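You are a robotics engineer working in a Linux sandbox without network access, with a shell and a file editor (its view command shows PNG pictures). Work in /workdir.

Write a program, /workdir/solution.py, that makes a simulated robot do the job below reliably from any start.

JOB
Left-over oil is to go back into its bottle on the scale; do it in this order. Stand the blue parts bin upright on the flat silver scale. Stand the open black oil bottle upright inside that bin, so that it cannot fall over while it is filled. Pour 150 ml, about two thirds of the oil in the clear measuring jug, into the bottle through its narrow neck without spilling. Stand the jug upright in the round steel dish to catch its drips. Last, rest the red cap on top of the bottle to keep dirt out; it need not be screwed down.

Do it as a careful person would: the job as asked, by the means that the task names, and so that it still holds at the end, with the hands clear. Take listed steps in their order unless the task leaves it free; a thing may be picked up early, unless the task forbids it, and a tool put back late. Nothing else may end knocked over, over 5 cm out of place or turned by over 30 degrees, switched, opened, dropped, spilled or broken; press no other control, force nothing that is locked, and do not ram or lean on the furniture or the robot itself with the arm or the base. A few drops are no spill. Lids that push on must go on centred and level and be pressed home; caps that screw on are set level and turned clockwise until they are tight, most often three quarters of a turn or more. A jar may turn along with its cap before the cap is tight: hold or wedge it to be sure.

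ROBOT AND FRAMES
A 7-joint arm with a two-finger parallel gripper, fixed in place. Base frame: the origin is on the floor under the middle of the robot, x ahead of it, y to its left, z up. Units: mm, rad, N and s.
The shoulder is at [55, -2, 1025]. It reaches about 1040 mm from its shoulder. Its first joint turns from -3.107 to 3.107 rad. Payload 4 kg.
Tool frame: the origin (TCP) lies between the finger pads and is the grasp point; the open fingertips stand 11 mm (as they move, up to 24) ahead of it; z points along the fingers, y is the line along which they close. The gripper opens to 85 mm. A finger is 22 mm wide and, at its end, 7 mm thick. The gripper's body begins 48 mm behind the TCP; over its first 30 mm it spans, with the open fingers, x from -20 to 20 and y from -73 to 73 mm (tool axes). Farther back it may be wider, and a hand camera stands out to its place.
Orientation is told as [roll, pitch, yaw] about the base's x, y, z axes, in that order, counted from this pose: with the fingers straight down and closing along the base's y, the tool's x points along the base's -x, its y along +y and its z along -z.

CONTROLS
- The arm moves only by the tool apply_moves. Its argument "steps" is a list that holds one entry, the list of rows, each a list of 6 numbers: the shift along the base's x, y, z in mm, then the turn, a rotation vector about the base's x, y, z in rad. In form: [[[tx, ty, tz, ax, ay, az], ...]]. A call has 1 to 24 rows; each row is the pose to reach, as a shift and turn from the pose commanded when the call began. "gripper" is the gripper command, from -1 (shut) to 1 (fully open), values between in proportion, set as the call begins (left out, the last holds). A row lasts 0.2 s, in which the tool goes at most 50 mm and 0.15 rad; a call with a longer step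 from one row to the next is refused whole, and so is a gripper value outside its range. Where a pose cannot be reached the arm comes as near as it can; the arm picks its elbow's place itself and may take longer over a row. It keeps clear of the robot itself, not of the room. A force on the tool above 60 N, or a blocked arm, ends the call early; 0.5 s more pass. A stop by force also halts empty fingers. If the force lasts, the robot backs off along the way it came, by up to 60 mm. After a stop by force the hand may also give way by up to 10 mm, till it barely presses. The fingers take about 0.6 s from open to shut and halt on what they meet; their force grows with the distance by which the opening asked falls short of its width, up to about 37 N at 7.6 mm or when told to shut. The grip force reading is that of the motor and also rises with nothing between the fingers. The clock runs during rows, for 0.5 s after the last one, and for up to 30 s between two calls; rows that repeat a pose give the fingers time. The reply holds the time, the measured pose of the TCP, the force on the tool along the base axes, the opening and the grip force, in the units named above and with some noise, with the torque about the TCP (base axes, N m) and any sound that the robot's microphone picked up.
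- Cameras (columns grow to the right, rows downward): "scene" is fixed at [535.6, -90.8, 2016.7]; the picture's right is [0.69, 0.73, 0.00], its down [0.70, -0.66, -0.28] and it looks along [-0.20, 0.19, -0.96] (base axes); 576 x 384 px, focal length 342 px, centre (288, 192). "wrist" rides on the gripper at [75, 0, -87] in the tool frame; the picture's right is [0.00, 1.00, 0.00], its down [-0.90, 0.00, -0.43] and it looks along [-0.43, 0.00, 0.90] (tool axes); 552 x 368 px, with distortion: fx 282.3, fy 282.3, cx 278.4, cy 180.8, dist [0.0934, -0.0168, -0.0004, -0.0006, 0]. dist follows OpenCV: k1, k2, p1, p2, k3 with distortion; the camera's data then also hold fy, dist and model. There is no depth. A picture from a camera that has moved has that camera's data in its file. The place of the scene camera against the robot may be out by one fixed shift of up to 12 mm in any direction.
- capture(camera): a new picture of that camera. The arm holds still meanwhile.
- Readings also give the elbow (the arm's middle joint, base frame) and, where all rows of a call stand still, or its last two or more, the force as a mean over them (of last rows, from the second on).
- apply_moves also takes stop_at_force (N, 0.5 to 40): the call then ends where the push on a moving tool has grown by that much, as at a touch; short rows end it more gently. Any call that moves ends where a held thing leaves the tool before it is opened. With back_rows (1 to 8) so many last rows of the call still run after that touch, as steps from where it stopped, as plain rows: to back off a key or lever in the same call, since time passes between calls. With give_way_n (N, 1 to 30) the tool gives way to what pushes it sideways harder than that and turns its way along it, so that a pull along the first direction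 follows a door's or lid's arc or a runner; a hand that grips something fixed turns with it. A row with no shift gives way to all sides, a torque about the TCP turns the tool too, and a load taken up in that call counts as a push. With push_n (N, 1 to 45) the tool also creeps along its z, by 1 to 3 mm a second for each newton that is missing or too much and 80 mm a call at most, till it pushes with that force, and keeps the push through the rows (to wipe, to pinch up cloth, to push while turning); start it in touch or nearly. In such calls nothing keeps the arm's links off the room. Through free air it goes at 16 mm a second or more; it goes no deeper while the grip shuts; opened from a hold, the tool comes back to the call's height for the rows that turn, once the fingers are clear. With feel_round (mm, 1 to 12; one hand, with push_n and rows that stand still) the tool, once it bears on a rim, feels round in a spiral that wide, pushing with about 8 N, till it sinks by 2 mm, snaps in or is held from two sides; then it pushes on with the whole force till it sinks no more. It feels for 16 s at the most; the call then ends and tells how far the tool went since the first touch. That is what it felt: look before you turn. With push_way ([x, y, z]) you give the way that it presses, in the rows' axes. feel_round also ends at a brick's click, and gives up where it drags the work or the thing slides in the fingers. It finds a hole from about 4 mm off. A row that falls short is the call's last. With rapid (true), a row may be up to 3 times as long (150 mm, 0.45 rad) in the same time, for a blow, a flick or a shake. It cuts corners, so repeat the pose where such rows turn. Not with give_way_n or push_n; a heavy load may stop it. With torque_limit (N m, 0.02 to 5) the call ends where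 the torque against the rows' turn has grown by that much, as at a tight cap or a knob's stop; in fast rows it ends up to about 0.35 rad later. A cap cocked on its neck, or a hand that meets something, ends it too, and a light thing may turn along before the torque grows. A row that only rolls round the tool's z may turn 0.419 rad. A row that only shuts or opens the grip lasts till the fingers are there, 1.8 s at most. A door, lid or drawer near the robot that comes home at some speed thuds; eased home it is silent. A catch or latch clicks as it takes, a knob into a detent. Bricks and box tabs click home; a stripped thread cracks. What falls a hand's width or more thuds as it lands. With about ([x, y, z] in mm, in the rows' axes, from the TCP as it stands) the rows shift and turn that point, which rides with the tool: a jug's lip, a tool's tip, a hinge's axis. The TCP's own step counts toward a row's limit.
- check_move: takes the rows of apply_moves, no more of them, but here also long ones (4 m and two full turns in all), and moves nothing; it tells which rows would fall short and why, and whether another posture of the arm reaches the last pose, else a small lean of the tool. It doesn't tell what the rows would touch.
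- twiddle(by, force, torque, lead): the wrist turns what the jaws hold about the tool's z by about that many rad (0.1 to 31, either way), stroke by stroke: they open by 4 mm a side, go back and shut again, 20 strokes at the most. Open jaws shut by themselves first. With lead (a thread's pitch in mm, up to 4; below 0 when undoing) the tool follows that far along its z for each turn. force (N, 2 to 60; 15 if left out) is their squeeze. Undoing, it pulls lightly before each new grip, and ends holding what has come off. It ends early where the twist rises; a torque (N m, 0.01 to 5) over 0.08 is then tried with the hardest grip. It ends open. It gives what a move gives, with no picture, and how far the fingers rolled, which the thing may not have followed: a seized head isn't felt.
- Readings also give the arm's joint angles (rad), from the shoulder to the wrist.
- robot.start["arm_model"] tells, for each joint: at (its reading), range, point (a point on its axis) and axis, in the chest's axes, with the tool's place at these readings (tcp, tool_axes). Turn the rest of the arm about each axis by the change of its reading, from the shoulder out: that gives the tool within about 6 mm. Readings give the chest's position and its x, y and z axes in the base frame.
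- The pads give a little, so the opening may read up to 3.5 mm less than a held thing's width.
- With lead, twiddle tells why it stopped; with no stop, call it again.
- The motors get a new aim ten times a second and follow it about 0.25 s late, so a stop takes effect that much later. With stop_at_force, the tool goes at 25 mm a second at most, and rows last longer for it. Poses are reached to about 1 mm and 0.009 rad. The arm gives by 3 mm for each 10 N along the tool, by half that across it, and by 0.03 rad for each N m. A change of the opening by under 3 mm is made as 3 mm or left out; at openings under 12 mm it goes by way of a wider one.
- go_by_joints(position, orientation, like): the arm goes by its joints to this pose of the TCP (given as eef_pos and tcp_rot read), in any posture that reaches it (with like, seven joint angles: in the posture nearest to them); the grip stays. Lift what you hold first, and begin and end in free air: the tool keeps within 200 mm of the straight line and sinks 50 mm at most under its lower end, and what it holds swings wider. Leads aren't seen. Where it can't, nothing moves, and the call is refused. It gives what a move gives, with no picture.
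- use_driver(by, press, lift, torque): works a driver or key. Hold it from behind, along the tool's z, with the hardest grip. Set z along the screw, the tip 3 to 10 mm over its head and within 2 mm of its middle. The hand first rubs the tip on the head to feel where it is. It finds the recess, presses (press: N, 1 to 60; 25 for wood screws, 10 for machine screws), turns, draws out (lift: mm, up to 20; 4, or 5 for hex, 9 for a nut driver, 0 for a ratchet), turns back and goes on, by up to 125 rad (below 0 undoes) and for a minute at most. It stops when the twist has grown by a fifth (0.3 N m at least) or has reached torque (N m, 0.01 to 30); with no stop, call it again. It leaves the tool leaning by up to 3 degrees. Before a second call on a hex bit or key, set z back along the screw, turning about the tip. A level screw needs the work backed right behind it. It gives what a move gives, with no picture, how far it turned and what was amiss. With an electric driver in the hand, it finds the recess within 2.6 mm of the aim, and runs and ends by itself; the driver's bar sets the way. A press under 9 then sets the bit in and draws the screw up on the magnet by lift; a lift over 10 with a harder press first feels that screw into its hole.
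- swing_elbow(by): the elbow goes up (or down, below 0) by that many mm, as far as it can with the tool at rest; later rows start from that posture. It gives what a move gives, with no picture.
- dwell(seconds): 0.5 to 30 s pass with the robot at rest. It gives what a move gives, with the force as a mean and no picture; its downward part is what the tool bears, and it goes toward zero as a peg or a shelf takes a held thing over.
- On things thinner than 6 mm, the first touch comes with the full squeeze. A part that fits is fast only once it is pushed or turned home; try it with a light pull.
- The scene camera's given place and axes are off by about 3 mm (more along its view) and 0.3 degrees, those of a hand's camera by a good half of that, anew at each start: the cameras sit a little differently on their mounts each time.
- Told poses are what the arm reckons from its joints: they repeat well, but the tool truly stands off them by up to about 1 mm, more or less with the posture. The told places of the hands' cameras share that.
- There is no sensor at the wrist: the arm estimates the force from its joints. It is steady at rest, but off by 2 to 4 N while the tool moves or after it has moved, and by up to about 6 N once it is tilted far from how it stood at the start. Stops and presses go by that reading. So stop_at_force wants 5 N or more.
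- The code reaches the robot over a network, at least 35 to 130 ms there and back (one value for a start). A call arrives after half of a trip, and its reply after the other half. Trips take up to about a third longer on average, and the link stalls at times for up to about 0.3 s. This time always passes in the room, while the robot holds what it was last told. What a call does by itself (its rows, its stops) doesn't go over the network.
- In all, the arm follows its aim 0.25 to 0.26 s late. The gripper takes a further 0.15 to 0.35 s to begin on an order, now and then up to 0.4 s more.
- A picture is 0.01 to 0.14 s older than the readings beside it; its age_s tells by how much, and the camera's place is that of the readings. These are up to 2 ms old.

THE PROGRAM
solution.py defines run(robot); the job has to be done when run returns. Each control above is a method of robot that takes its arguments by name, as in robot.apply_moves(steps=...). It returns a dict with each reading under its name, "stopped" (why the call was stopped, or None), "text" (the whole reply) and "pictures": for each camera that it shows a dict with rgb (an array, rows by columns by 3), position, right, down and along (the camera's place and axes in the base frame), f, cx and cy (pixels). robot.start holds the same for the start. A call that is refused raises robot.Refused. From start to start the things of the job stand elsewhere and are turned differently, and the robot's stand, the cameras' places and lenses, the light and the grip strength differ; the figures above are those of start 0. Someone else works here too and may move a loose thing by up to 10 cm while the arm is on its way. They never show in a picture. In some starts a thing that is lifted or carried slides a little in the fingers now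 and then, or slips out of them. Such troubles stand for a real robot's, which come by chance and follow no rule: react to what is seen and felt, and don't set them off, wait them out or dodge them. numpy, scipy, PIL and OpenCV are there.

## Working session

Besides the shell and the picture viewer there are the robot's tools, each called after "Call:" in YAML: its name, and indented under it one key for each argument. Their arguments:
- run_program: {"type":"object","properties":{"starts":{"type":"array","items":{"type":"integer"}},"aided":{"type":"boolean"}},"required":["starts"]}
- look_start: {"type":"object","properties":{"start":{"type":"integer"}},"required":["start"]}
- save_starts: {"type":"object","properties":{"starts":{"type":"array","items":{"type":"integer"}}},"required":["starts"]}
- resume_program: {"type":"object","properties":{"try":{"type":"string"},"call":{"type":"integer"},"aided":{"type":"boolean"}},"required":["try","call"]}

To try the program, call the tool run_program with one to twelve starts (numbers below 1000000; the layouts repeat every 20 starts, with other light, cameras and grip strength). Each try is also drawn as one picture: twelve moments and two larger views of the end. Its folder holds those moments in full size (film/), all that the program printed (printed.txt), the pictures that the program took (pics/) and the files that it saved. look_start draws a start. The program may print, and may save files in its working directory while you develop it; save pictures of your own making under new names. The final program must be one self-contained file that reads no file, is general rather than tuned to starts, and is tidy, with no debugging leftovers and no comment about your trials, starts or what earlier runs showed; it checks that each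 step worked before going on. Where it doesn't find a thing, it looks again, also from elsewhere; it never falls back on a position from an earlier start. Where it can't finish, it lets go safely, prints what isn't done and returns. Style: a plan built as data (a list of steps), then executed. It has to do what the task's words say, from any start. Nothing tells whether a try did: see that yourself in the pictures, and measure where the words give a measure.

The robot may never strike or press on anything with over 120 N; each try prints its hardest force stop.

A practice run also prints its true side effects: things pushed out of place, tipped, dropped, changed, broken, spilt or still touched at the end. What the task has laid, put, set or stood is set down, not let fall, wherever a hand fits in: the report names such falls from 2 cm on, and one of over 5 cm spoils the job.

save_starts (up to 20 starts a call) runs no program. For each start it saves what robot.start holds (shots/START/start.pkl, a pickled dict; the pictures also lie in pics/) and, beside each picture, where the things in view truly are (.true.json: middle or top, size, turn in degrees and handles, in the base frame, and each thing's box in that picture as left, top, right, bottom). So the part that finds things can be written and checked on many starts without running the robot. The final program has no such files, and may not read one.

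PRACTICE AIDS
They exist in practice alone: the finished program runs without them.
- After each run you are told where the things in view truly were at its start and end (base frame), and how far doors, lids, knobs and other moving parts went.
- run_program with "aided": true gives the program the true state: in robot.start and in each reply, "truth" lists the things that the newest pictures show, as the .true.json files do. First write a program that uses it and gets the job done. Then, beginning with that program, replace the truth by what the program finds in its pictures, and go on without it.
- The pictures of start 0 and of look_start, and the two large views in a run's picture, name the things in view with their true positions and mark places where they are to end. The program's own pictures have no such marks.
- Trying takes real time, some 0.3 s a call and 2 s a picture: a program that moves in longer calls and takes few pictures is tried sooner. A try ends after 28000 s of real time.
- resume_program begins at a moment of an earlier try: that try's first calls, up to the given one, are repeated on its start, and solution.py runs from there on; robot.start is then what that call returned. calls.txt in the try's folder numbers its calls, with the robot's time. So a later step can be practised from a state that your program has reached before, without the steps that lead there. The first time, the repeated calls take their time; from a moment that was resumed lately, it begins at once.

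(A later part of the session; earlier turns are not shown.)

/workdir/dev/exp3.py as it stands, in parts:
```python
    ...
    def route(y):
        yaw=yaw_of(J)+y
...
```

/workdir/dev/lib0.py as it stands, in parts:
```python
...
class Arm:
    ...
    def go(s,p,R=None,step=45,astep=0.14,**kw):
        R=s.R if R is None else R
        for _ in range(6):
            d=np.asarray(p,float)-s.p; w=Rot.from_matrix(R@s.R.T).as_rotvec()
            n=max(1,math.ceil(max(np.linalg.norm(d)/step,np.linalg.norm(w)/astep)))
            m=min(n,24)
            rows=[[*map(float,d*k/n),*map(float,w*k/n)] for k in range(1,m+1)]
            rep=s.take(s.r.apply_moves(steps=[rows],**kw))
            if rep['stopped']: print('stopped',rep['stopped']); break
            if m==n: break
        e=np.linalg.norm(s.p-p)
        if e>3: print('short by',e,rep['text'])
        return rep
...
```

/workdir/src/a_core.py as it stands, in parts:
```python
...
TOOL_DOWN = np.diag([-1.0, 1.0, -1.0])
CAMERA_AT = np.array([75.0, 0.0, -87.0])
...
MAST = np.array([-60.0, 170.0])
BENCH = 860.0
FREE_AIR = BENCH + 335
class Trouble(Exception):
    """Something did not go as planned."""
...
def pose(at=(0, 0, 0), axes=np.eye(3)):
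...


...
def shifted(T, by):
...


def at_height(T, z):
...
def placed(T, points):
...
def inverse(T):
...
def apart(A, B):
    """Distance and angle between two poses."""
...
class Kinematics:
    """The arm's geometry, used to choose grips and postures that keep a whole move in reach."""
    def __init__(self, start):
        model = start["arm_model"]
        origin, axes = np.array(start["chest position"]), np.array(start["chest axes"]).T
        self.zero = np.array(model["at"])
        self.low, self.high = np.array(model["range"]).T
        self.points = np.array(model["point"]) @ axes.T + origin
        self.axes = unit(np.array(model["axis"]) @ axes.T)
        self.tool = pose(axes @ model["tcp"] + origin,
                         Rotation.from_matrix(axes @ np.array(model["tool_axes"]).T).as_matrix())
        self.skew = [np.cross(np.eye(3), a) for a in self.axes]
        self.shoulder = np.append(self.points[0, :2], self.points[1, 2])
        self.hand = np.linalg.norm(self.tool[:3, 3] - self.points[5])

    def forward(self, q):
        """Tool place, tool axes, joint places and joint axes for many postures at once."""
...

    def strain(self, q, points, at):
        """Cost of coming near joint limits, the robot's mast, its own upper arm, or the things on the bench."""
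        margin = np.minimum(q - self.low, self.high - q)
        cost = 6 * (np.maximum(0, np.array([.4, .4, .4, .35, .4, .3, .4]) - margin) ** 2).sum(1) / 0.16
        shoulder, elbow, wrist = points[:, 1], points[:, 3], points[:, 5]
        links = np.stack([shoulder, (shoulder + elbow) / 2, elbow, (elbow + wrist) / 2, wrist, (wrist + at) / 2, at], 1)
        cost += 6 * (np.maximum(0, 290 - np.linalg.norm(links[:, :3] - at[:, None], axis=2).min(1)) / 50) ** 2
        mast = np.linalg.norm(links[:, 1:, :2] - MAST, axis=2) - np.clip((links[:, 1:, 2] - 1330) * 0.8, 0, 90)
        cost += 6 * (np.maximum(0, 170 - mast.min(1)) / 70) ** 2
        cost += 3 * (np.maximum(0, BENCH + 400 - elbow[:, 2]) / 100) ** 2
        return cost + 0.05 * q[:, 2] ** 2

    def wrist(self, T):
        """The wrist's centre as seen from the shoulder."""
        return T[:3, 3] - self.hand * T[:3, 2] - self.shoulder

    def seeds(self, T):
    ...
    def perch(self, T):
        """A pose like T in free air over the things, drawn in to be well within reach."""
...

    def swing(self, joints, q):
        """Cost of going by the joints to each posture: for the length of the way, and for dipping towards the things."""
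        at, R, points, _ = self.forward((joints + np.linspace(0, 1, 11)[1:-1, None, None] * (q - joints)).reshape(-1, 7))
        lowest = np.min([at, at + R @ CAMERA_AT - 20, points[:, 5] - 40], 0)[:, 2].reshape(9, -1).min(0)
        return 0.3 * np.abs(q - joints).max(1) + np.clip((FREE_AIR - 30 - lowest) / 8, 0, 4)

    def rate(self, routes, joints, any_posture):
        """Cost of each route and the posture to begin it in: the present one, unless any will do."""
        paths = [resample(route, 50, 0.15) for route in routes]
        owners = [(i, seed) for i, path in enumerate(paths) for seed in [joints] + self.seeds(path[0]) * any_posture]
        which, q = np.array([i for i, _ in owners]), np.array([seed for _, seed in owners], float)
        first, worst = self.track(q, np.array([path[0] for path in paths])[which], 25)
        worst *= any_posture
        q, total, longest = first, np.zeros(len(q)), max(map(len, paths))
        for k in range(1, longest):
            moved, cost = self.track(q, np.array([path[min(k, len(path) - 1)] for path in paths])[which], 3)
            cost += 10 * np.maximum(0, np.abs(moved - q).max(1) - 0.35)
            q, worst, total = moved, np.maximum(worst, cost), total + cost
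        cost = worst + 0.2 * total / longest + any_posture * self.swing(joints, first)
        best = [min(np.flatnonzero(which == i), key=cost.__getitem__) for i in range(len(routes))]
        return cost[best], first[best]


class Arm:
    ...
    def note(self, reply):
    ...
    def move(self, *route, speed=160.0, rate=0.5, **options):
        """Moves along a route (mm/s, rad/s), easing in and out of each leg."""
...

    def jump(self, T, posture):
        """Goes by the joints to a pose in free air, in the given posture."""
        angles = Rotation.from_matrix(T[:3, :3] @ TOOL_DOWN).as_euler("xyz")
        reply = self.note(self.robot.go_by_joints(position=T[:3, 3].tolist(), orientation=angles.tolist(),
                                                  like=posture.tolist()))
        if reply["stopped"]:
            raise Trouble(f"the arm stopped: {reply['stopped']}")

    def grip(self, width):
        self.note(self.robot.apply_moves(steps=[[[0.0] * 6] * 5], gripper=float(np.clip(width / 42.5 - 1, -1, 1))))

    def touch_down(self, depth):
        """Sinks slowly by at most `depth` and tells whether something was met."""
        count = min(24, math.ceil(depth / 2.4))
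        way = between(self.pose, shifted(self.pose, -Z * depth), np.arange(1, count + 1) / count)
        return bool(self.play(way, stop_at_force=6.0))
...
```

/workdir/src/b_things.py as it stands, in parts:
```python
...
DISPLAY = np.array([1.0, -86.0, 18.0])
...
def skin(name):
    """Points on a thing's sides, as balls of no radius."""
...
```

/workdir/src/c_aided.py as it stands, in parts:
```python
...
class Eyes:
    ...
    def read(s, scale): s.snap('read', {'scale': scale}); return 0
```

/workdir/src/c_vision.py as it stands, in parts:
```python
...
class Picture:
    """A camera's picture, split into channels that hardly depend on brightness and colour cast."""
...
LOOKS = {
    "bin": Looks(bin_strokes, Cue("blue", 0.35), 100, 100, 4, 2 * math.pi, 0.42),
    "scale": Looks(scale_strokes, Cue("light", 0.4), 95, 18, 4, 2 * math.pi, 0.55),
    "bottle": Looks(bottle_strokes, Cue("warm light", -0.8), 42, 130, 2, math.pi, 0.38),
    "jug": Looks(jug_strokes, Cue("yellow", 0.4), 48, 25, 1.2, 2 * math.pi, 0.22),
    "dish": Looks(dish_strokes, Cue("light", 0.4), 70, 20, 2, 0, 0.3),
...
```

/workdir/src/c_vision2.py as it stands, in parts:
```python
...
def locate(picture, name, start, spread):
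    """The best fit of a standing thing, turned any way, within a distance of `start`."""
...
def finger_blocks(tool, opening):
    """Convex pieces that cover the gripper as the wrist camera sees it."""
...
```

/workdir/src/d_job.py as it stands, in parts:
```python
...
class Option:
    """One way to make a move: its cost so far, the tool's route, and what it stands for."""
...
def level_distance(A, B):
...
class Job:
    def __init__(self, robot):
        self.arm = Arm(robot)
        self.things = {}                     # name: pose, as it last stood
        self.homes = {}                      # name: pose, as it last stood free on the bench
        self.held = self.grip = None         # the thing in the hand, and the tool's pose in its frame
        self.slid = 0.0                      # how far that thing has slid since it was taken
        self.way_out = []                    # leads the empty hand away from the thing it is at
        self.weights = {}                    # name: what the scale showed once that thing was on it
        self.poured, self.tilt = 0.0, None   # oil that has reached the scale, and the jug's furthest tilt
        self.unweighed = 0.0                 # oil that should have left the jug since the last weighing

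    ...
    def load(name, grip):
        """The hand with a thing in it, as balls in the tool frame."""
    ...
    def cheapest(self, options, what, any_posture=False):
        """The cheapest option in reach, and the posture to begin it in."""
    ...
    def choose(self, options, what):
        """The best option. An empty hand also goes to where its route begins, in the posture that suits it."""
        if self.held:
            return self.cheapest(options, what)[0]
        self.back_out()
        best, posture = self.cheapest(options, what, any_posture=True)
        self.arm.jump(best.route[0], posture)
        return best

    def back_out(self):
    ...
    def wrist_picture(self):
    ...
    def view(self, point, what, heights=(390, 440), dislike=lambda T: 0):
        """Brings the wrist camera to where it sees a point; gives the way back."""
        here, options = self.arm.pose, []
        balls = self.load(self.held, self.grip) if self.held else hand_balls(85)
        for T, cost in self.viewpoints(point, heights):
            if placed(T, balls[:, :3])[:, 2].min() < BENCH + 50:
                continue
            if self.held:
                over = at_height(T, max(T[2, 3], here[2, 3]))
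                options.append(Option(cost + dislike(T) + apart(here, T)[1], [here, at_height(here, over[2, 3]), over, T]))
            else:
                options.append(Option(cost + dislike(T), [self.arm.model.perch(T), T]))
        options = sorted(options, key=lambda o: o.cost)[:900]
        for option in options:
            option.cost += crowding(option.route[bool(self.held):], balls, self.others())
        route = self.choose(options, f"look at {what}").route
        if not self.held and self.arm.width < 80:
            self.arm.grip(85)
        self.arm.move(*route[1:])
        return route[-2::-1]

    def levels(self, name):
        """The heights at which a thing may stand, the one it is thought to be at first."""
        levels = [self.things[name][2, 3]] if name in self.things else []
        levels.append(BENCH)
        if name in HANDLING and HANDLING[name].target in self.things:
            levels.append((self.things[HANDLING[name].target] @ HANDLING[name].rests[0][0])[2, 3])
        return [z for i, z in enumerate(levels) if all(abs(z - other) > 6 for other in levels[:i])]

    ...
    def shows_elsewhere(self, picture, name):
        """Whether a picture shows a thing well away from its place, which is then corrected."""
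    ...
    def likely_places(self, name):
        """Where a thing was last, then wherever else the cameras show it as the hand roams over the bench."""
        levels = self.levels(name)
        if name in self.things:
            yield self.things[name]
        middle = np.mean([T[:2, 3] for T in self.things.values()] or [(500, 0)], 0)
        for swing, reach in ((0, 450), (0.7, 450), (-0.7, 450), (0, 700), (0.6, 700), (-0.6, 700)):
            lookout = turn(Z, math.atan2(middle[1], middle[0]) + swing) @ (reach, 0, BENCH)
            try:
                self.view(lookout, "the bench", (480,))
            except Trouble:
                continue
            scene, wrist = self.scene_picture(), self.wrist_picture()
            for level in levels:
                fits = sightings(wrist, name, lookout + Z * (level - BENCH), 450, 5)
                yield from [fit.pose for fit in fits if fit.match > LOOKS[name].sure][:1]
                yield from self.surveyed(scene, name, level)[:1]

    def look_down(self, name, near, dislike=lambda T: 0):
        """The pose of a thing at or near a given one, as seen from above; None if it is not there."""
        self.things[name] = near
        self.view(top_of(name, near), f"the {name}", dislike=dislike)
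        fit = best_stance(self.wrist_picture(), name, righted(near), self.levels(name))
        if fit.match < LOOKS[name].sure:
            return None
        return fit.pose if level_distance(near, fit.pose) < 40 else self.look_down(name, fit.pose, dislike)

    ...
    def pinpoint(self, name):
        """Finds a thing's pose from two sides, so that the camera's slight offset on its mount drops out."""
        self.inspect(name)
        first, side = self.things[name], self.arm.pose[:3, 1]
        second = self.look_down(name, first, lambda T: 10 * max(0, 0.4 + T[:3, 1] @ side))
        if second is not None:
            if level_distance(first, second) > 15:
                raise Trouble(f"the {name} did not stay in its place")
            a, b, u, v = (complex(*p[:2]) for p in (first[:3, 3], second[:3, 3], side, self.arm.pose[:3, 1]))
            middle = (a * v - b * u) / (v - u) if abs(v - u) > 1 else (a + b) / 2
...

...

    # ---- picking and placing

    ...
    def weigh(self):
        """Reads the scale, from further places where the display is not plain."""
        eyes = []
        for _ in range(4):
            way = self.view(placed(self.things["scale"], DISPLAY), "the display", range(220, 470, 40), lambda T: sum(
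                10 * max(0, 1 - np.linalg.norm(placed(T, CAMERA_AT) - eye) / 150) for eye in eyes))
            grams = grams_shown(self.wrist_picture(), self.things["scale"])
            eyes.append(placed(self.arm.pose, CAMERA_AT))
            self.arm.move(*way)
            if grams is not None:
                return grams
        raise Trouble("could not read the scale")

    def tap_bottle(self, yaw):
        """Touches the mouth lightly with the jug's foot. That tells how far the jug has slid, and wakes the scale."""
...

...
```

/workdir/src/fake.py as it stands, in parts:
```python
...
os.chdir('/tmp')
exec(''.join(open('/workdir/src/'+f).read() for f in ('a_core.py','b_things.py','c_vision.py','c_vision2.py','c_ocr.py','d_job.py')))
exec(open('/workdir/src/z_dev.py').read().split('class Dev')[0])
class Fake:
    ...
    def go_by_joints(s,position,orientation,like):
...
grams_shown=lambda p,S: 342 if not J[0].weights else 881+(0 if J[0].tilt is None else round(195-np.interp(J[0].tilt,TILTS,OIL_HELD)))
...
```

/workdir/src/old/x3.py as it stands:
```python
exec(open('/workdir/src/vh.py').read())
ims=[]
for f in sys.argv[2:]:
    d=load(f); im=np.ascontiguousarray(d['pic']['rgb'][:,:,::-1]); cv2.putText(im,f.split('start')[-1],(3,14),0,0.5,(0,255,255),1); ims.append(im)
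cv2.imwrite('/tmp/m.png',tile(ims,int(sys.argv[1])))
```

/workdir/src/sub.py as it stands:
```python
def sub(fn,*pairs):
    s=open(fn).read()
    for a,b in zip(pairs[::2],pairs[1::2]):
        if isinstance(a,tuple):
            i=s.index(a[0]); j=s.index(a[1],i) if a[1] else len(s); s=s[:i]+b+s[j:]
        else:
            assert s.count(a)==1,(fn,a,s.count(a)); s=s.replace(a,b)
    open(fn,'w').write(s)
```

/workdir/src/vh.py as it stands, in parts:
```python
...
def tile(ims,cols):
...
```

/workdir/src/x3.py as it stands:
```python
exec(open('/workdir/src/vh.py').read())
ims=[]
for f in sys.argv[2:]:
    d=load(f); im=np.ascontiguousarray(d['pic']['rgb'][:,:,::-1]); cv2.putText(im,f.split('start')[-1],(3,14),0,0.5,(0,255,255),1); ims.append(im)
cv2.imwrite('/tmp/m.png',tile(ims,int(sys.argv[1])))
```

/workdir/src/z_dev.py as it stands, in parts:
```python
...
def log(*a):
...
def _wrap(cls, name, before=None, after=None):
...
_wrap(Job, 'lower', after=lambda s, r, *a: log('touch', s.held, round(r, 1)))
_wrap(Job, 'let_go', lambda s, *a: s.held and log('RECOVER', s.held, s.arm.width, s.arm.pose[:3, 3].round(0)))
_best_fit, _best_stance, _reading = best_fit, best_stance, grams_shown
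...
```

```bash
cd /workdir/src; export OMP_NUM_THREADS=1; cat > x10.py <<'E'
import glob,pickle,numpy as np
np.set_printoptions(suppress=True,linewidth=200,precision=2)
Q=[];N=[]
for f in sorted(glob.glob('/workdir/runs/02[234]_start*/p*.pkl')):
    d=pickle.load(open(f,'rb')); Q.append(d['joints']); N.append(f.split('runs/')[1])
Q=np.array(Q); print(len(Q)); print(np.percentile(Q,[0,1,5,50,95,99,100],axis=0))
for i in np.argsort(Q[:,1])[:25]: print(N[i],Q[i])
E
python3 x10.py
```

```text
1089
[[-2.21 -1.25 -2.19  0.31 -1.85 -0.64 -3.06]
 [-1.84 -1.1  -2.06  0.36 -1.27 -0.26 -2.55]
 [-1.23 -0.96 -1.7   0.57 -0.78  0.26 -1.91]
 [ 0.18  0.37 -0.5   1.32  0.    1.47  0.9 ]
 [ 1.98  0.81  1.8   2.15  0.56  1.79  2.24]
 [ 2.59  0.93  2.06  2.3   0.73  1.88  2.66]
 [ 2.82  0.95  2.58  2.36  2.23  2.02  3.05]]
024_start119/p28_near_jug.pkl [ 1.93 -1.25  1.67  1.75  0.68  0.46  0.68]
024_start119/p27_near_jug.pkl [ 1.68 -1.24  1.48  1.78  0.59  0.68  0.76]
024_start119/p30_read.pkl [ 2.09 -1.19  1.33  2.32  0.36  0.59  0.52]
023_start111/p20_near_jug.pkl [ 1.98 -1.15  1.82  1.57  0.23  0.52  1.09]
023_start106/p20_near_jug.pkl [ 1.78 -1.14  1.95  1.86 -0.51  0.43  1.9 ]
024_start119/p32_read.pkl [ 2.13 -1.13  1.24  1.77  0.06  1.16  0.42]
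023_start111/p24_read.pkl [ 2.15 -1.13  1.69  2.15 -0.07  0.77  0.92]
023_start111/p28_read.pkl [ 2.15 -1.12  1.69  2.15 -0.07  0.77  0.92]
024_start108/p39_near_jug.pkl [ 1.82 -1.11  1.83  1.8   0.1   0.46  1.25]
023_start122/p28_read.pkl [ 0.02 -1.1   0.45  2.26 -0.81  1.47  0.52]
024_start108/p41_read.pkl [ 2.13 -1.1   1.64  2.23  0.03  0.82  1.19]
023_start122/p24_read.pkl [ 0.02 -1.1   0.45  2.26 -0.81  1.47  0.51]
022_start101/p19_near_jug.pkl [ 1.71 -1.1   1.35  2.2   1.09  0.41 -0.02]
024_start117/p54_near_jug.pkl [ 1.28 -1.1   1.95  1.58  0.    0.45  1.26]
024_start117/p40_near_jug.pkl [ 1.28 -1.1   1.96  1.59 -0.01  0.44  1.27]
024_start117/p47_near_jug.pkl [ 1.29 -1.1   1.95  1.58  0.    0.44  1.26]
024_start120/p39_near_jug.pkl [ 1.63 -1.1   1.74  2.04  0.2   0.35  1.15]
024_start117/p61_near_jug.pkl [ 1.29 -1.09  1.96  1.58 -0.01  0.44  1.26]
024_start108/p43_read.pkl [ 2.12 -1.09  1.66  2.23  0.01  0.81  1.22]
024_start117/p75_near_jug.pkl [ 1.29 -1.09  1.96  1.58 -0.01  0.44  1.26]
024_start114/p31_near_jug.pkl [ 1.92 -1.09  1.8   1.93  0.37  0.24  0.89]
024_start114/p66_near_jug.pkl [ 1.92 -1.09  1.8   1.93  0.34  0.24  0.92]
023_start111/p19_near_jug.pkl [ 1.74 -1.09  1.7   1.58  0.17  0.74  1.13]
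024_start117/p68_near_jug.pkl [ 1.29 -1.09  1.97  1.58 -0.04  0.44  1.29]
024_start114/p75_near_jug.pkl [ 1.92 -1.08  1.8   1.93  0.34  0.24  0.92]
```

```bash
cd /workdir/src; export OMP_NUM_THREADS=1; cat > x10.py <<'E'
exec(open('/workdir/src/vh.py').read())
np.set_printoptions(suppress=True,linewidth=200,precision=2)
R=[]
def md(K,q):
    at,_,p,_=K.forward(np.array([q])); P=[p[0,1],p[0,3],p[0,5],at[0]]
    L=np.vstack([np.linspace(a,b,12) for a,b in zip(P,P[1:])]); d=np.linalg.norm(L[:,:2]-MAST,axis=1); return round(d.min()),L[d.argmin()].round(),d.argmin(),P[1].round()
Ks={n:Kinematics(load(f'/workdir/shots/{n}/start.pkl')) for n in range(20)}
for f in sorted(glob.glob('/workdir/runs/02[234]_start*/p*.pkl')):
    d=load(f); n=int(f.split('start')[1].split('/')[0])%20; R.append((*md(Ks[n],d['joints']),f.split('runs/')[1]))
for r in sorted(R,key=lambda r:r[0])[:14]: print(r)
print(md(Ks[9],[-0.53,-0.73,-1.57,1.03,-0.19,1.81,-1.22])); print(md(Ks[12],[-0.09,-0.86,-1.25,1.4,-0.24,1.34,-0.83]))
E
python3 x10.py; python3 x3.py 2 ../runs/024_start109/p01_survey_s.pkl ../runs/024_start109/p06_track_s.pkl
```

```text
(95, array([ -10.,   89., 1372.]), np.int64(16), array([-109.,   44., 1408.]), '023_start110/p26_pour_s.pkl')
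(97, array([  -7.,   89., 1374.]), np.int64(16), array([-104.,   40., 1411.]), '023_start108/p26_pour_s.pkl')
(112, array([  51.,  183., 1403.]), np.int64(11), array([  51.,  183., 1403.]), '022_start101/p23_pour_s.pkl')
(118, array([   8.,   74., 1327.]), np.int64(19), array([-152.,  -30., 1387.]), '023_start122/p22_pour_s.pkl')
(123, array([  35.,   92., 1325.]), np.int64(20), array([-112.,  -65., 1403.]), '023_start122/p26_pour_s.pkl')
(124, array([  64.,  169., 1367.]), np.int64(10), array([  64.,  186., 1402.]), '022_start101/p25_pour_s.pkl')
(126, array([ -11.,   54., 1391.]), np.int64(15), array([ -83.,   16., 1421.]), '023_start110/p22_pour_s.pkl')
(135, array([  -3.,   48., 1394.]), np.int64(15), array([ -73.,    8., 1424.]), '023_start108/p22_pour_s.pkl')
(160, array([  92.,  120., 1218.]), np.int64(6), array([ 123.,  218., 1379.]), '023_start105/p01_survey_s.pkl')
(160, array([  92.,  120., 1218.]), np.int64(6), array([ 124.,  218., 1379.]), '023_start107/p01_survey_s.pkl')
(160, array([  94.,  127., 1258.]), np.int64(7), array([ 117.,  199., 1391.]), '023_start112/p01_survey_s.pkl')
(160, array([  78.,   89., 1300.]), np.int64(31), array([ -62., -309., 1283.]), '024_start108/p51_find_bottle_s.pkl')
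(160, array([  78.,   89., 1300.]), np.int64(31), array([ -62., -309., 1283.]), '024_start108/p52_find_bottle.pkl')
(160, array([  94.,  127., 1258.]), np.int64(7), array([ 117.,  199., 1391.]), '024_start112/p01_x_s.pkl')
(96, array([-102.,   84., 1222.]), np.int64(7), array([-192.,  134., 1334.]))
(166, array([ -87.,    6., 1147.]), np.int64(5), array([-262.,   19., 1295.]))Traceback (most recent call last):
  File "/workdir/src/x3.py", line 4, in <module>
    d=load(f); im=np.ascontiguousarray(d['pic']['rgb'][:,:,::-1]); cv2.putText(im,f.split('start')[-1],(3,14),0,0.5,(0,255,255),1); ims.append(im)
  File "<string>", line 9, in load
FileNotFoundError: [Errno 2] No such file or directory: '../runs/024_start109/p01_survey_s.pkl'
```

View /tmp/m.png

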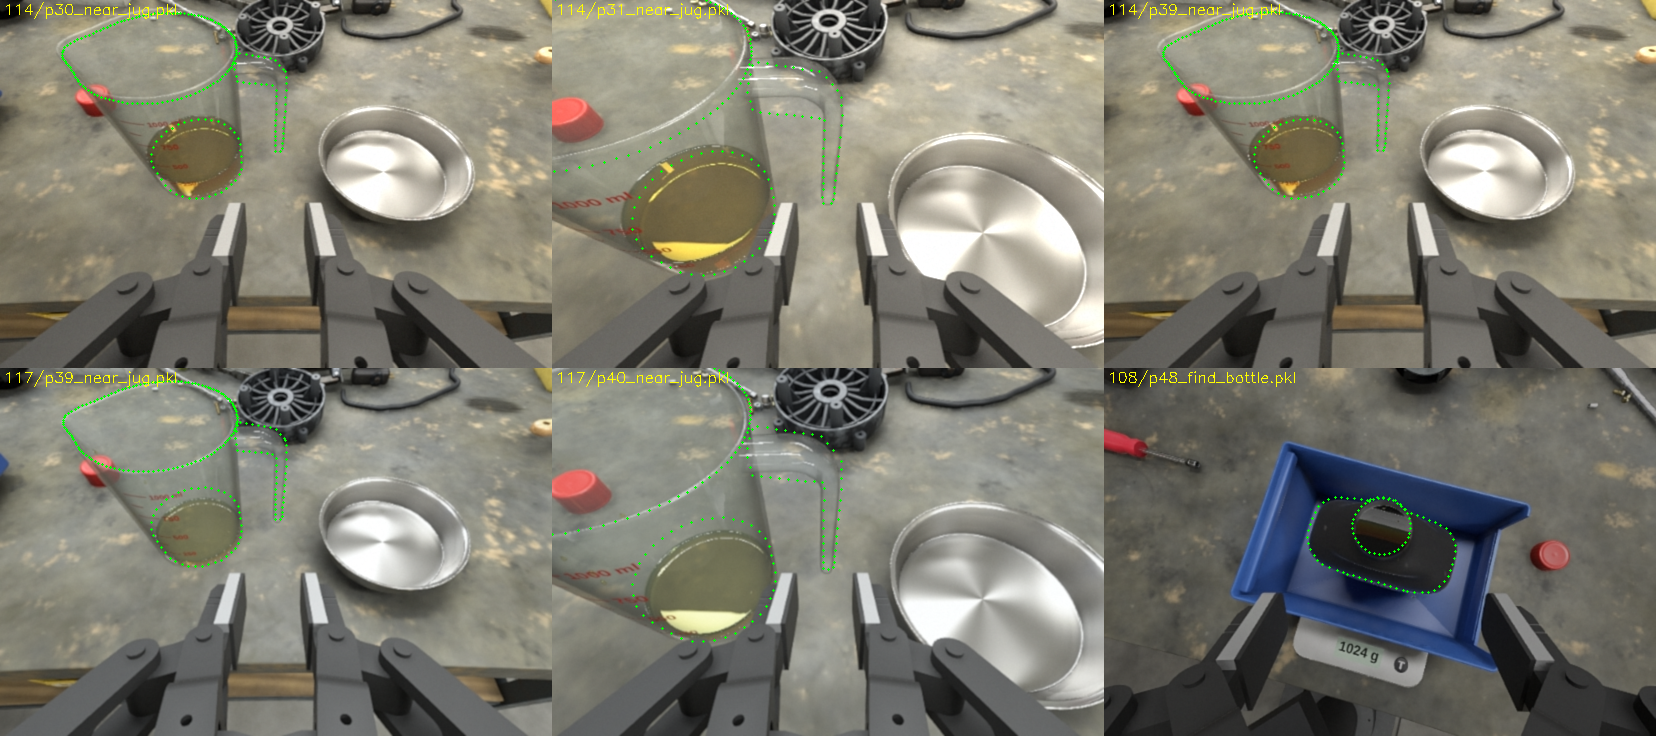

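```bash
cd /workdir/src; export OMP_NUM_THREADS=1; ls ../runs/024_start112 ../runs/024_start112/film | head -50 | tr '\n' ' '; python3 - <<'E'
exec(open('/workdir/src/vh.py').read())
import glob
f=sorted(glob.glob('/workdir/runs/024_start112/film/*'))
d=load('/workdir/runs/024_start112/p01_x_s.pkl'); a=cv2.resize(np.ascontiguousarray(d['pic']['rgb'][:,:,::-1]),None,fx=1.4,fy=1.4)
b=cv2.imread(f[0]); print(b.shape); cv2.imwrite('/tmp/m.png',tile([a,b],2))
E
```

```text
../runs/024_start112: calls.txt film film.png log.txt p01_x_s.pkl p02_track_s.pkl p03_find_scale.pkl p04_find_scale.pkl p05_find_bin.pkl p06_track_s.pkl p07_find_scale.pkl p08_find_scale.pkl p09_find_bin.pkl p10_track_s.pkl p11_find_scale.pkl p12_find_scale.pkl p13_find_bin.pkl p14_track_s.pkl p15_find_scale.pkl p16_find_scale.pkl p17_find_bin.pkl p18_track_s.pkl p19_find_scale.pkl p20_find_scale.pkl p21_find_bin.pkl p22_track_s.pkl p23_find_scale.pkl p24_find_scale.pkl p25_find_bin.pkl pics printed.txt solution.py  ../runs/024_start112/film: 00_0s.png 01_10s.png 02_47s.png 03_55s.png 04_77s.png 05_86s.png 06_111s.png 07_128s.png 08_142s.png 09_159s.png 10_190s.png 11_203s.png (400, 640, 3)
```

View /tmp/m.png

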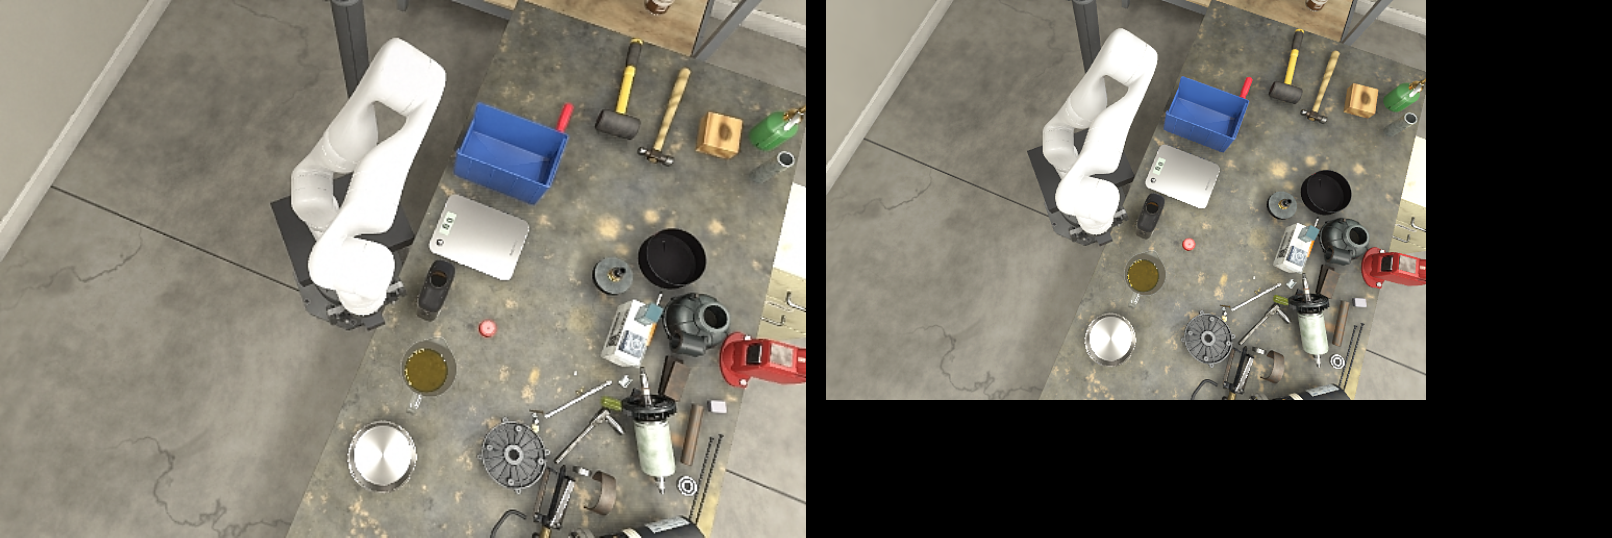

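```bash
cd /workdir/src; export OMP_NUM_THREADS=1; cat > x11.py <<'E'
exec(open('/workdir/src/vh.py').read())
np.set_printoptions(suppress=True,linewidth=200,precision=1)
for r in sorted(glob.glob('/workdir/runs/%s_start*'%sys.argv[1])):
    fs=sorted(glob.glob(r+'/p*.pkl'),key=lambda f:int(f.split('/p')[-1].split('_')[0])); A=load(fs[-1])['all']
    rel=lambda a,b,p=(0,0,0):(placed(inverse(A[b]),placed(A[a],p)))
    print(r[-3:],'dish in jug',rel('dish','jug'),'bin on scale',rel('bin','scale'),'bottle in bin',rel('bottle','bin'),'cap',rel('cap','bottle'))
E
python3 x11.py 02[34]
cat > x12.py <<'E'
exec(open('/workdir/src/vh.py').read())
rng=np.random.default_rng(0); S={}
for f in sorted(glob.glob('/workdir/runs/024_start*/p*near_*.pkl')+glob.glob('/workdir/runs/023_start*/p*near_*.pkl')):
    d=load(f); name=f.split('_')[-1][:-4]; hid=finger_blocks(d['pose'],d['width'])
    if d['held']: hid.append(placed(d['pose']@inverse(d['grip']),skin(d['held'])[:,:3]))
    P=Picture(d['pic'],hid); T=d['scene'][name]; dist=np.linalg.norm(d['pose'][:3,3]-T[:3,3])
    k=(name,name in('jug','cap') and dist<(190 if name=='jug' else 130))
    def t(T):
        c=locate(P,name,T,12); return c.match/LOOKS[name].sure,level_distance(c.pose,T)
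    a=rng.uniform(0,6.3); r=rng.uniform(25,100); S.setdefault(k,[]).append((*t(T),*t(shifted(T,r*np.array([math.cos(a),math.sin(a),0])))))
np.set_printoptions(suppress=True,linewidth=200,precision=2)
for k,v in S.items():
    v=np.array(v); print(k,len(v),'in place: match',np.sort(v[:,0])[:8],'dist',np.sort(v[:,1])[-4:],'\n     moved: match (dist<15)',np.sort(v[v[:,3]<15,2])[-8:])
E
python3 x12.py
```

```text
104 dish in jug [  0.6   1.3 -14. ] bin on scale [-7.8 30.4 18. ] bottle in bin [1.4 1.4 4. ] cap [ -0.  -0. 207.]
105 dish in jug [  5.    5.3 -14. ] bin on scale [-7.8 29.  18. ] bottle in bin [-2.1 -2.1  4. ] cap [ -0.   0. 207.]
106 dish in jug [  0.6   1.  -14. ] bin on scale [-9.9 25.5 18. ] bottle in bin [ 1.5 -2.8  4. ] cap [ -0.  -0. 207.]
107 dish in jug [  1.8  -0.4 -14. ] bin on scale [-9.9 31.1 18. ] bottle in bin [ 2.8 -2.8  4. ] cap [ -0.   0. 207.]
108 dish in jug [-4.  4. -4.] bin on scale [ 2.8 32.5 18. ] bottle in bin [1.4 0.  4. ] cap [206.   69.4 -22. ]
109 dish in jug [209.2 -19.8   0. ] bin on scale [-210.   -10.6    0. ] bottle in bin [400.2 -39.6   0. ] cap [ 19.8 149.9   0. ]
110 dish in jug [  2.1  -2.  -14. ] bin on scale [-2.1 31.8 18. ] bottle in bin [-1.4 -1.4  4. ] cap [  0.  -0. 207.]
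111 dish in jug [ -0.1   0.7 -14. ] bin on scale [-9.2 29.  18. ] bottle in bin [0.  1.4 4. ] cap [  0.   0. 207.]
112 dish in jug [  5.   2. -14.] bin on scale [-11.3  29.7  18. ] bottle in bin [2.1 0.7 4. ] cap [  0.   0. 207.]
113 dish in jug [ -0.    1.7 -14. ] bin on scale [-12.   31.8  18. ] bottle in bin [-2.8  4.2  4. ] cap [  0.   0. 207.]
122 dish in jug [  0.6   5.1 -14. ] bin on scale [-9.9 28.3 18. ] bottle in bin [-2.1 -0.7  4. ] cap [ -0.   0. 207.]
123 dish in jug [  0.4  -0.7 -14. ] bin on scale [-10.6  30.4  18. ] bottle in bin [0.  2.8 4. ] cap [  0.   0. 207.]
108 dish in jug [  3.4   3.5 -14. ] bin on scale [ 0.7 30.4 18. ] bottle in bin [-2.1  0.7  4. ] cap [ -0.   0. 207.]
109 dish in jug [209.2 -19.8   0. ] bin on scale [-210.   -10.6    0. ] bottle in bin [400.2 -39.6   0. ] cap [ 19.8 149.9   0. ]
112 dish in jug [209.9 -20.5   0. ] bin on scale [-210.7   -9.9    0. ] bottle in bin [400.2 -39.6   0. ] cap [ 19.8 149.9   0. ]
114 dish in jug [209.2 -19.8   0. ] bin on scale [-9.9 29.7 18. ] bottle in bin [0.  1.4 4. ] cap [221.3  70.  -22. ]
115 dish in jug [  2.1   1.5 -14. ] bin on scale [-9.2 31.8 18. ] bottle in bin [ 1.4 -0.   4. ] cap [  0.   0. 207.]
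117 dish in jug [213. -20.   0.] bin on scale [-9. 31. 18.] bottle in bin [ 0. -1.  4.] cap [220.  69. -22.]
119 dish in jug [  0.4  -1.  -14. ] bin on scale [-10.6  30.4  18. ] bottle in bin [2.1 0.7 4. ] cap [  0.   0. 207.]
120 dish in jug [  5.8   6.2 -14. ] bin on scale [-10.6  31.8  18. ] bottle in bin [-4.9 -0.7  4. ] cap [  0.   0. 207.]Traceback (most recent call last):
  File "/workdir/src/x12.py", line 10, in <module>
    a=rng.uniform(0,6.3); r=rng.uniform(25,100); S.setdefault(k,[]).append((*t(T),*t(shifted(T,r*np.array([math.cos(a),math.sin(a),0])))))
                                                                             ~^^^
  File "/workdir/src/x12.py", line 9, in t
    c=locate(P,name,T,12); return c.match/LOOKS[name].sure,level_distance(c.pose,T)
                                                           ^^^^^^^^^^^^^^
NameError: name 'level_distance' is not defined
```

```bash
cd /workdir/src; export OMP_NUM_THREADS=1; echo 'level_distance=lambda A,B: np.linalg.norm(A[:2,3]-B[:2,3])' >> vh.py; time python3 x12.py
```

```text
('bin', False) 18 in place: match [1.23 1.27 1.36 1.43 1.43 1.43 1.44 1.47] dist [ 3.25  4.01  5.24 13.15] 
     moved: match (dist<15) [0.46 0.66 0.67 0.97 1.06 1.13 1.35 1.52]
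('bottle', False) 17 in place: match [1.38 1.86 1.9  1.91 1.93 1.97 1.97 1.98] dist [2.05 2.37 2.82 2.87] 
     moved: match (dist<15) [0.15 0.17 0.17 0.22 0.29 0.31 0.31 0.44]
('jug', np.False_) 32 in place: match [1.16 1.26 1.29 1.31 1.35 1.38 1.38 1.4 ] dist [7.52 7.6  7.74 7.87] 
     moved: match (dist<15) [0.34 0.34 0.35 0.36 0.36 0.38 0.42 0.49]
('jug', np.True_) 31 in place: match [0.79 0.84 0.84 0.85 0.88 0.89 0.93 0.95] dist [8.45 8.6  8.75 9.  ] 
     moved: match (dist<15) [0.31 0.31 0.35 0.35 0.37 0.38 0.41 0.41]
('cap', np.False_) 14 in place: match [1.82 2.02 2.05 2.1  2.11 2.12 2.13 2.13] dist [1.94 2.32 2.67 4.14] 
     moved: match (dist<15) [0.02 0.03 0.04 0.04 0.04 0.08 0.09 0.1 ]
('cap', np.True_) 14 in place: match [1.35 1.75 1.83 1.93 1.94 1.95 1.99 2.01] dist [1.7  1.94 2.71 3.8 ] 
     moved: match (dist<15) [0.01 0.01 0.01 0.01 0.02 0.02 0.08 0.34]
('dish', False) 4 in place: match [1.79 1.9  1.91 2.02] dist [0.49 0.69 0.92 1.21] 
     moved: match (dist<15) [0.08 0.08 0.1  0.11]
real	0m49.384s
user	0m48.776s
sys	0m0.177s
```

```bash
cd /workdir/src; export OMP_NUM_THREADS=1; mkdir -p old24; cp a_core.py b_things.py c_*.py d_job.py z_dev.py old24/; python3 - <<'E'
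from sub import sub
sub('a_core.py',
('    def strain(self','    def wrist(self'),'''    def strain(self, q, points, at):
        """Cost of coming near joint limits, the robot's mast, its own upper arm, or the things on the bench."""
        margin = np.minimum(q - self.low, self.high - q)
        cost = 6 * (np.maximum(0, np.array([.4, .4, .4, .35, .4, .3, .4]) - margin) ** 2).sum(1) / 0.16
        upper_arm = np.linspace(points[:, 1], points[:, 3], 3)
        cost += 6 * (np.maximum(0, 290 - np.linalg.norm(upper_arm - at, axis=2).min(0)) / 50) ** 2
        cost += 3 * (np.maximum(0, BENCH + 400 - points[:, 3, 2]) / 100) ** 2
        return cost + self.near_mast(points, at) + 0.05 * q[:, 2] ** 2

    @staticmethod
    def near_mast(points, at):
        corners = [points[:, 1], points[:, 3], points[:, 5], at]
        links = np.vstack([np.linspace(a, b, 5)[1:] for a, b in zip(corners, corners[1:])])
        return 6 * (np.maximum(0, 165 - np.linalg.norm(links[1:, :, :2] - MAST, axis=2).min(0)) / 60) ** 2

''',
('    def swing(self','    def rate(self'),'''    def swing(self, joints, q):
        """Cost of going by the joints to each posture: for the way's length, its dip, and passing the mast."""
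        way = joints + np.linspace(0, 1, 11)[1:-1, None, None] * (q - joints)
        at, R, points, _ = self.forward(way.reshape(-1, 7))
        lowest = np.min([at, at + R @ CAMERA_AT - 20, points[:, 5] - 40], 0)[:, 2].reshape(9, -1).min(0)
        cost = 0.3 * np.abs(q - joints).max(1) + np.clip((FREE_AIR - 30 - lowest) / 8, 0, 4)
        cost += np.minimum(self.near_mast(points, at).reshape(9, -1).max(0), 15)
        return cost + sum(20 * (np.abs(q - posture).max(1) < 0.8) for posture in self.refused)

''',
"""        self.hand = np.linalg.norm(self.tool[:3, 3] - self.points[5])
""","""        self.hand = np.linalg.norm(self.tool[:3, 3] - self.points[5])
        self.refused = []     # postures to which the robot found no way from where it is
""",
('    def jump(self','    def grip(self'),'''    def jump(self, T, posture):
        """Goes by the joints to a pose in free air, in the given posture; tells whether there was a way."""
        angles = Rotation.from_matrix(T[:3, :3] @ TOOL_DOWN).as_euler("xyz")
        try:
            reply = self.robot.go_by_joints(position=T[:3, 3].tolist(), orientation=angles.tolist(),
                                            like=posture.tolist())
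        except self.robot.Refused:
            self.model.refused.append(posture)
            return False
        self.model.refused.clear()
        if self.note(reply)["stopped"]:
            raise Trouble(f"the arm stopped: {reply['stopped']}")
        return True

''')
sub('d_job.py',
"""        best, posture = self.cheapest(options, what, any_posture=True)
        self.arm.jump(best.route[0], posture)
        return best
""","""        for _ in range(6):
            best, posture = self.cheapest(options, what, any_posture=True)
            if self.arm.jump(best.route[0], posture):
                return best
        raise Trouble(f"the arm found no way to {what}")
""",
"""        self.weights = {} ""","""        self.vain = []                       # places from which the wrist camera has just looked in vain
        self.doubts = {}                     # name: pose at which a glance did not show that thing plainly
        self.weights = {} """,
"""                continue
            if self.held:
                over = at_height(T, max(T[2, 3], here[2, 3]))
                options.append(Option(cost + dislike(T) + apart(here, T)[1], [here, at_height(here, over[2, 3]), over, T]))
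            else:
                options.append(Option(cost + dislike(T), [self.arm.model.perch(T), T]))
""","""                continue
            cost += dislike(T) + sum(max(0, 10 - np.linalg.norm(placed(T, CAMERA_AT) - eye) / 15) for eye in self.vain)
            if self.held:
                over = at_height(T, max(T[2, 3], here[2, 3]))
                options.append(Option(cost + apart(here, T)[1], [here, at_height(here, over[2, 3]), over, T]))
            else:
                options.append(Option(cost, [self.arm.model.perch(T), T]))
""",
"""    def levels(self, name):""",'''    def note_look(self, useful):
        self.vain = [] if useful else [*self.vain[-2:], placed(self.arm.pose, CAMERA_AT)]
        return useful

    def levels(self, name):''',
"""        if name in self.things:
            yield self.things[name]
""","""        if name in self.things:
            yield from [self.things[name]] * 3
""",
"""        if fit.match < LOOKS[name].sure:
            return None
""","""        if not self.note_look(fit.match > LOOKS[name].sure):
            return None
""",
('        second = self.look_down(name, first','    # ---- picking'),'''        looks = (self.look_down(name, first, lambda T: 10 * max(0, 0.4 + T[:3, 1] @ side)) for _ in range(3))
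        second = next((T for T in looks if T is not None), first)
        if level_distance(first, second) > 15:
            raise Trouble(f"the {name} did not stay in its place")
        a, b, u, v = (complex(*p[:2]) for p in (first[:3, 3], second[:3, 3], side, self.arm.pose[:3, 1]))
        middle = (a * v - b * u) / (v - u) if abs(v - u) > 1 else (a + b) / 2
        self.things[name] = pose((middle.real, middle.imag, first[2, 3]), first[:3, :3])

    def check_place(self, name):
        """Makes sure at a glance that a thing is still in its place. A doubt that proved idle is not raised again."""
        picture, T = self.wrist_picture(), self.things[name]
        if self.shows_elsewhere(picture, name):
            raise Trouble(f"the {name} has been moved")
        there = locate(picture, name, T, 12)
        if there.match < 0.6 * LOOKS[name].sure or level_distance(there.pose, T) > 15:
            doubted, self.doubts[name] = self.doubts.get(name), T
            if doubted is None or level_distance(doubted, T) > 6:
                raise Trouble(f"the {name} does not seem to be where it was")

''',
('        eyes = []\n','    def tap_bottle'),'''        for _ in range(4):
            way = self.view(placed(self.things["scale"], DISPLAY), "the display", range(220, 470, 40))
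            grams = grams_shown(self.wrist_picture(), self.things["scale"])
            self.note_look(grams is not None)
            self.arm.move(*way)
            if grams is not None:
                return grams
        raise Trouble("could not read the scale")

''')
sub('z_dev.py',"_wrap(Job, 'let_go'","_wrap(Arm, 'jump', after=lambda s, r, T, q: r or log('REFUSED', T[:3, 3].round(0), s.joints, q.round(2)))\n_wrap(Job, 'let_go'")
sub('logs.sh','MOVED|','REFUSED|TRACK|LEAN|MOVED|')
E
(python3 fake.py 0 1 2 3 5 6 9 > /tmp/f1 2>&1 &  python3 fake.py 11 12 13 14 15 17 19 > /tmp/f2 2>&1; wait); cat /tmp/f1 /tmp/f2
```

```text
0 sim 504 cpu 21 worst 1.7 room 51 swing 33 L.bin:2.6+2.7 take bin:4.1+0.5 carry bin:4.1+0.0 L.dish:4.7+0.5
1 sim 508 cpu 21 worst 3.6 room 43 swing 31 take bin:4.8+0.3 carry bin:4.1+0.0 L.bin:7.2+0.3 L.bottle:0.2+4.3 L.cap:5.2+0.5
2 sim 504 cpu 21 worst 1.0 room 55 swing 34 L.scale:1.2+4.0 L.bin:2.6+2.6 take bin:4.1+0.8 carry bin:4.1+0.0 L.dish:9.7+0.4
3 sim 500 cpu 21 worst 7.2 room 51 swing 35 raise hand:1.0+8.2 L.bin:7.6+2.1 take bin:4.1+0.2 carry bin:4.1+0.0 L.dish:5.5+0.8 L.display:4.4+2.5 L.display:4.4+2.8
5 sim 506 cpu 20 worst 1.3 room 53 swing 34 take bin:4.8+0.3 carry bin:4.1+0.0 L.bin:2.2+2.0 L.dish:5.5+0.6
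6 sim 505 cpu 20 worst 5.4 room 58 swing 33 raise hand:0.0+6.2 take bin:4.1+0.9 carry bin:4.1+0.0 L.dish:5.5+0.6
9 sim 500 cpu 20 worst 6.0 room 51 swing 36 raise hand:0.6+6.9 L.bin:7.6+2.1 take bin:4.1+0.2 carry bin:4.1+0.0 L.dish:4.7+1.5 L.display:4.4+2.5 L.display:4.4+2.8
11 sim 505 cpu 21 worst 2.1 room 43 swing 32 L.scale:2.0+2.6 L.scale:1.2+4.6 JUMP dip59 off63 dq2.4:5+0 take bin:4.8+0.4 carry bin:4.1+0.0 L.dish:10.5+0.4
12 sim 506 cpu 20 worst 1.8 room 55 swing 36 L.bin:2.6+2.5 take bin:4.4+0.7 carry bin:4.4+0.0
13 sim 502 cpu 22 worst 69.0 room 65 swing 34 take bin:4.8+0.2 carry bin:4.1+0.0 L.display:2.3+7.6 pour:0.3+7.2 L.display:4.5+1.9
14 sim 507 cpu 21 worst 1.4 room 61 swing 35 take bin:4.6+0.3 L.dish:5.5+0.9
15 sim 505 cpu 20 worst 2.5 room 53 swing 33 take bin:4.1+0.8 carry bin:4.1+0.0 L.dish:10.5+0.4
17 sim 506 cpu 21 worst 32.2 room 51 swing 33 take bin:4.9+0.4 carry bin:4.2+0.0 L.dish:10.5+0.4 L.cap:2.0+2.4 take cap:1.2+7.0 carry cap:0.0+6.2
19 sim 505 cpu 19 worst 2.8 room 51 swing 33 take bin:5.1+0.2 carry bin:4.4+0.0 L.dish:10.5+0.4
```

```bash
cd /workdir/src; export OMP_NUM_THREADS=1; cat x7.py; (python3 x7.py 13 > /tmp/f1 2>&1 & python3 x7.py 17 > /tmp/f2 2>&1; wait); tail -n 20 /tmp/f1 /tmp/f2
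```

```text
import sys
exec(open('/workdir/src/fake.py').read().split("if __name__")[0])
np.set_printoptions(suppress=True,linewidth=200)
_am=Fake.apply_moves
def am(s,*a,**k):
    w=s.worst; s.worst=0; r=_am(s,*a,**k)
    if s.worst>6: at,R,p,_=s.K.forward(s.q); print(L[-1][0],round(s.worst,1),'tcp',at[0].round(),'z',R[0,:,2].round(2),'q',s.q[0].round(2),'elbow',p[0,3].round(),'wrist',p[0,5].round())
    s.worst=max(w,s.worst); return r
Fake.apply_moves=am
for n in sys.argv[1:]:
    f=Fake(int(n)); print(f.K.low,f.K.high); run(f)
==> /tmp/f1 <==
[-3.05433 -2.19911 -3.05433  0.03491 -3.05433 -2.04204 -3.05433] [3.05433 2.19911 3.05433 2.53073 3.05433 2.04204 3.05433]
pour 69.0 tcp [ 513.  348. 1215.] z [ 0.21  0.84 -0.5 ] q [-0.42  1.16 -2.18  1.54 -1.99 -1.08  3.04] elbow [ 404. -172. 1197.] wrist [ 450.   87. 1369.]
pour 6.1 tcp [ 375.  385. 1220.] z [ 0.21  0.84 -0.5 ] q [-0.46  0.97 -2.21  1.84 -1.95 -0.93  2.63] elbow [ 360. -168. 1268.] wrist [ 312.  124. 1374.]
pour 7.2 tcp [ 513.  348. 1215.] z [ 0.21  0.84 -0.5 ] q [-0.42  1.16 -2.17  1.54 -1.99 -1.08  3.04] elbow [ 404. -172. 1197.] wrist [ 450.   87. 1368.]
look at the display 7.1 tcp [ 513.  348. 1215.] z [ 0.21  0.84 -0.5 ] q [-0.42  1.17 -2.18  1.54 -1.98 -1.09  3.04] elbow [ 405. -171. 1195.] wrist [ 450.   87. 1368.]
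Poured 148 ml by the scale.
All steps are done.

==> /tmp/f2 <==
[-3.05433 -2.19911 -3.05433  0.03491 -3.05433 -2.04204 -3.05433] [3.05433 2.19911 3.05433 2.53073 3.05433 2.04204 3.05433]
carry the cap 32.2 tcp [ 677. -250. 1169.] z [ 0.28  0.01 -0.96] q [-0.44  0.91  0.19  0.03 -0.33  1.94  0.38] elbow [ 358. -147. 1283.] wrist [ 590. -252. 1466.]
Poured 148 ml by the scale.
All steps are done.
```

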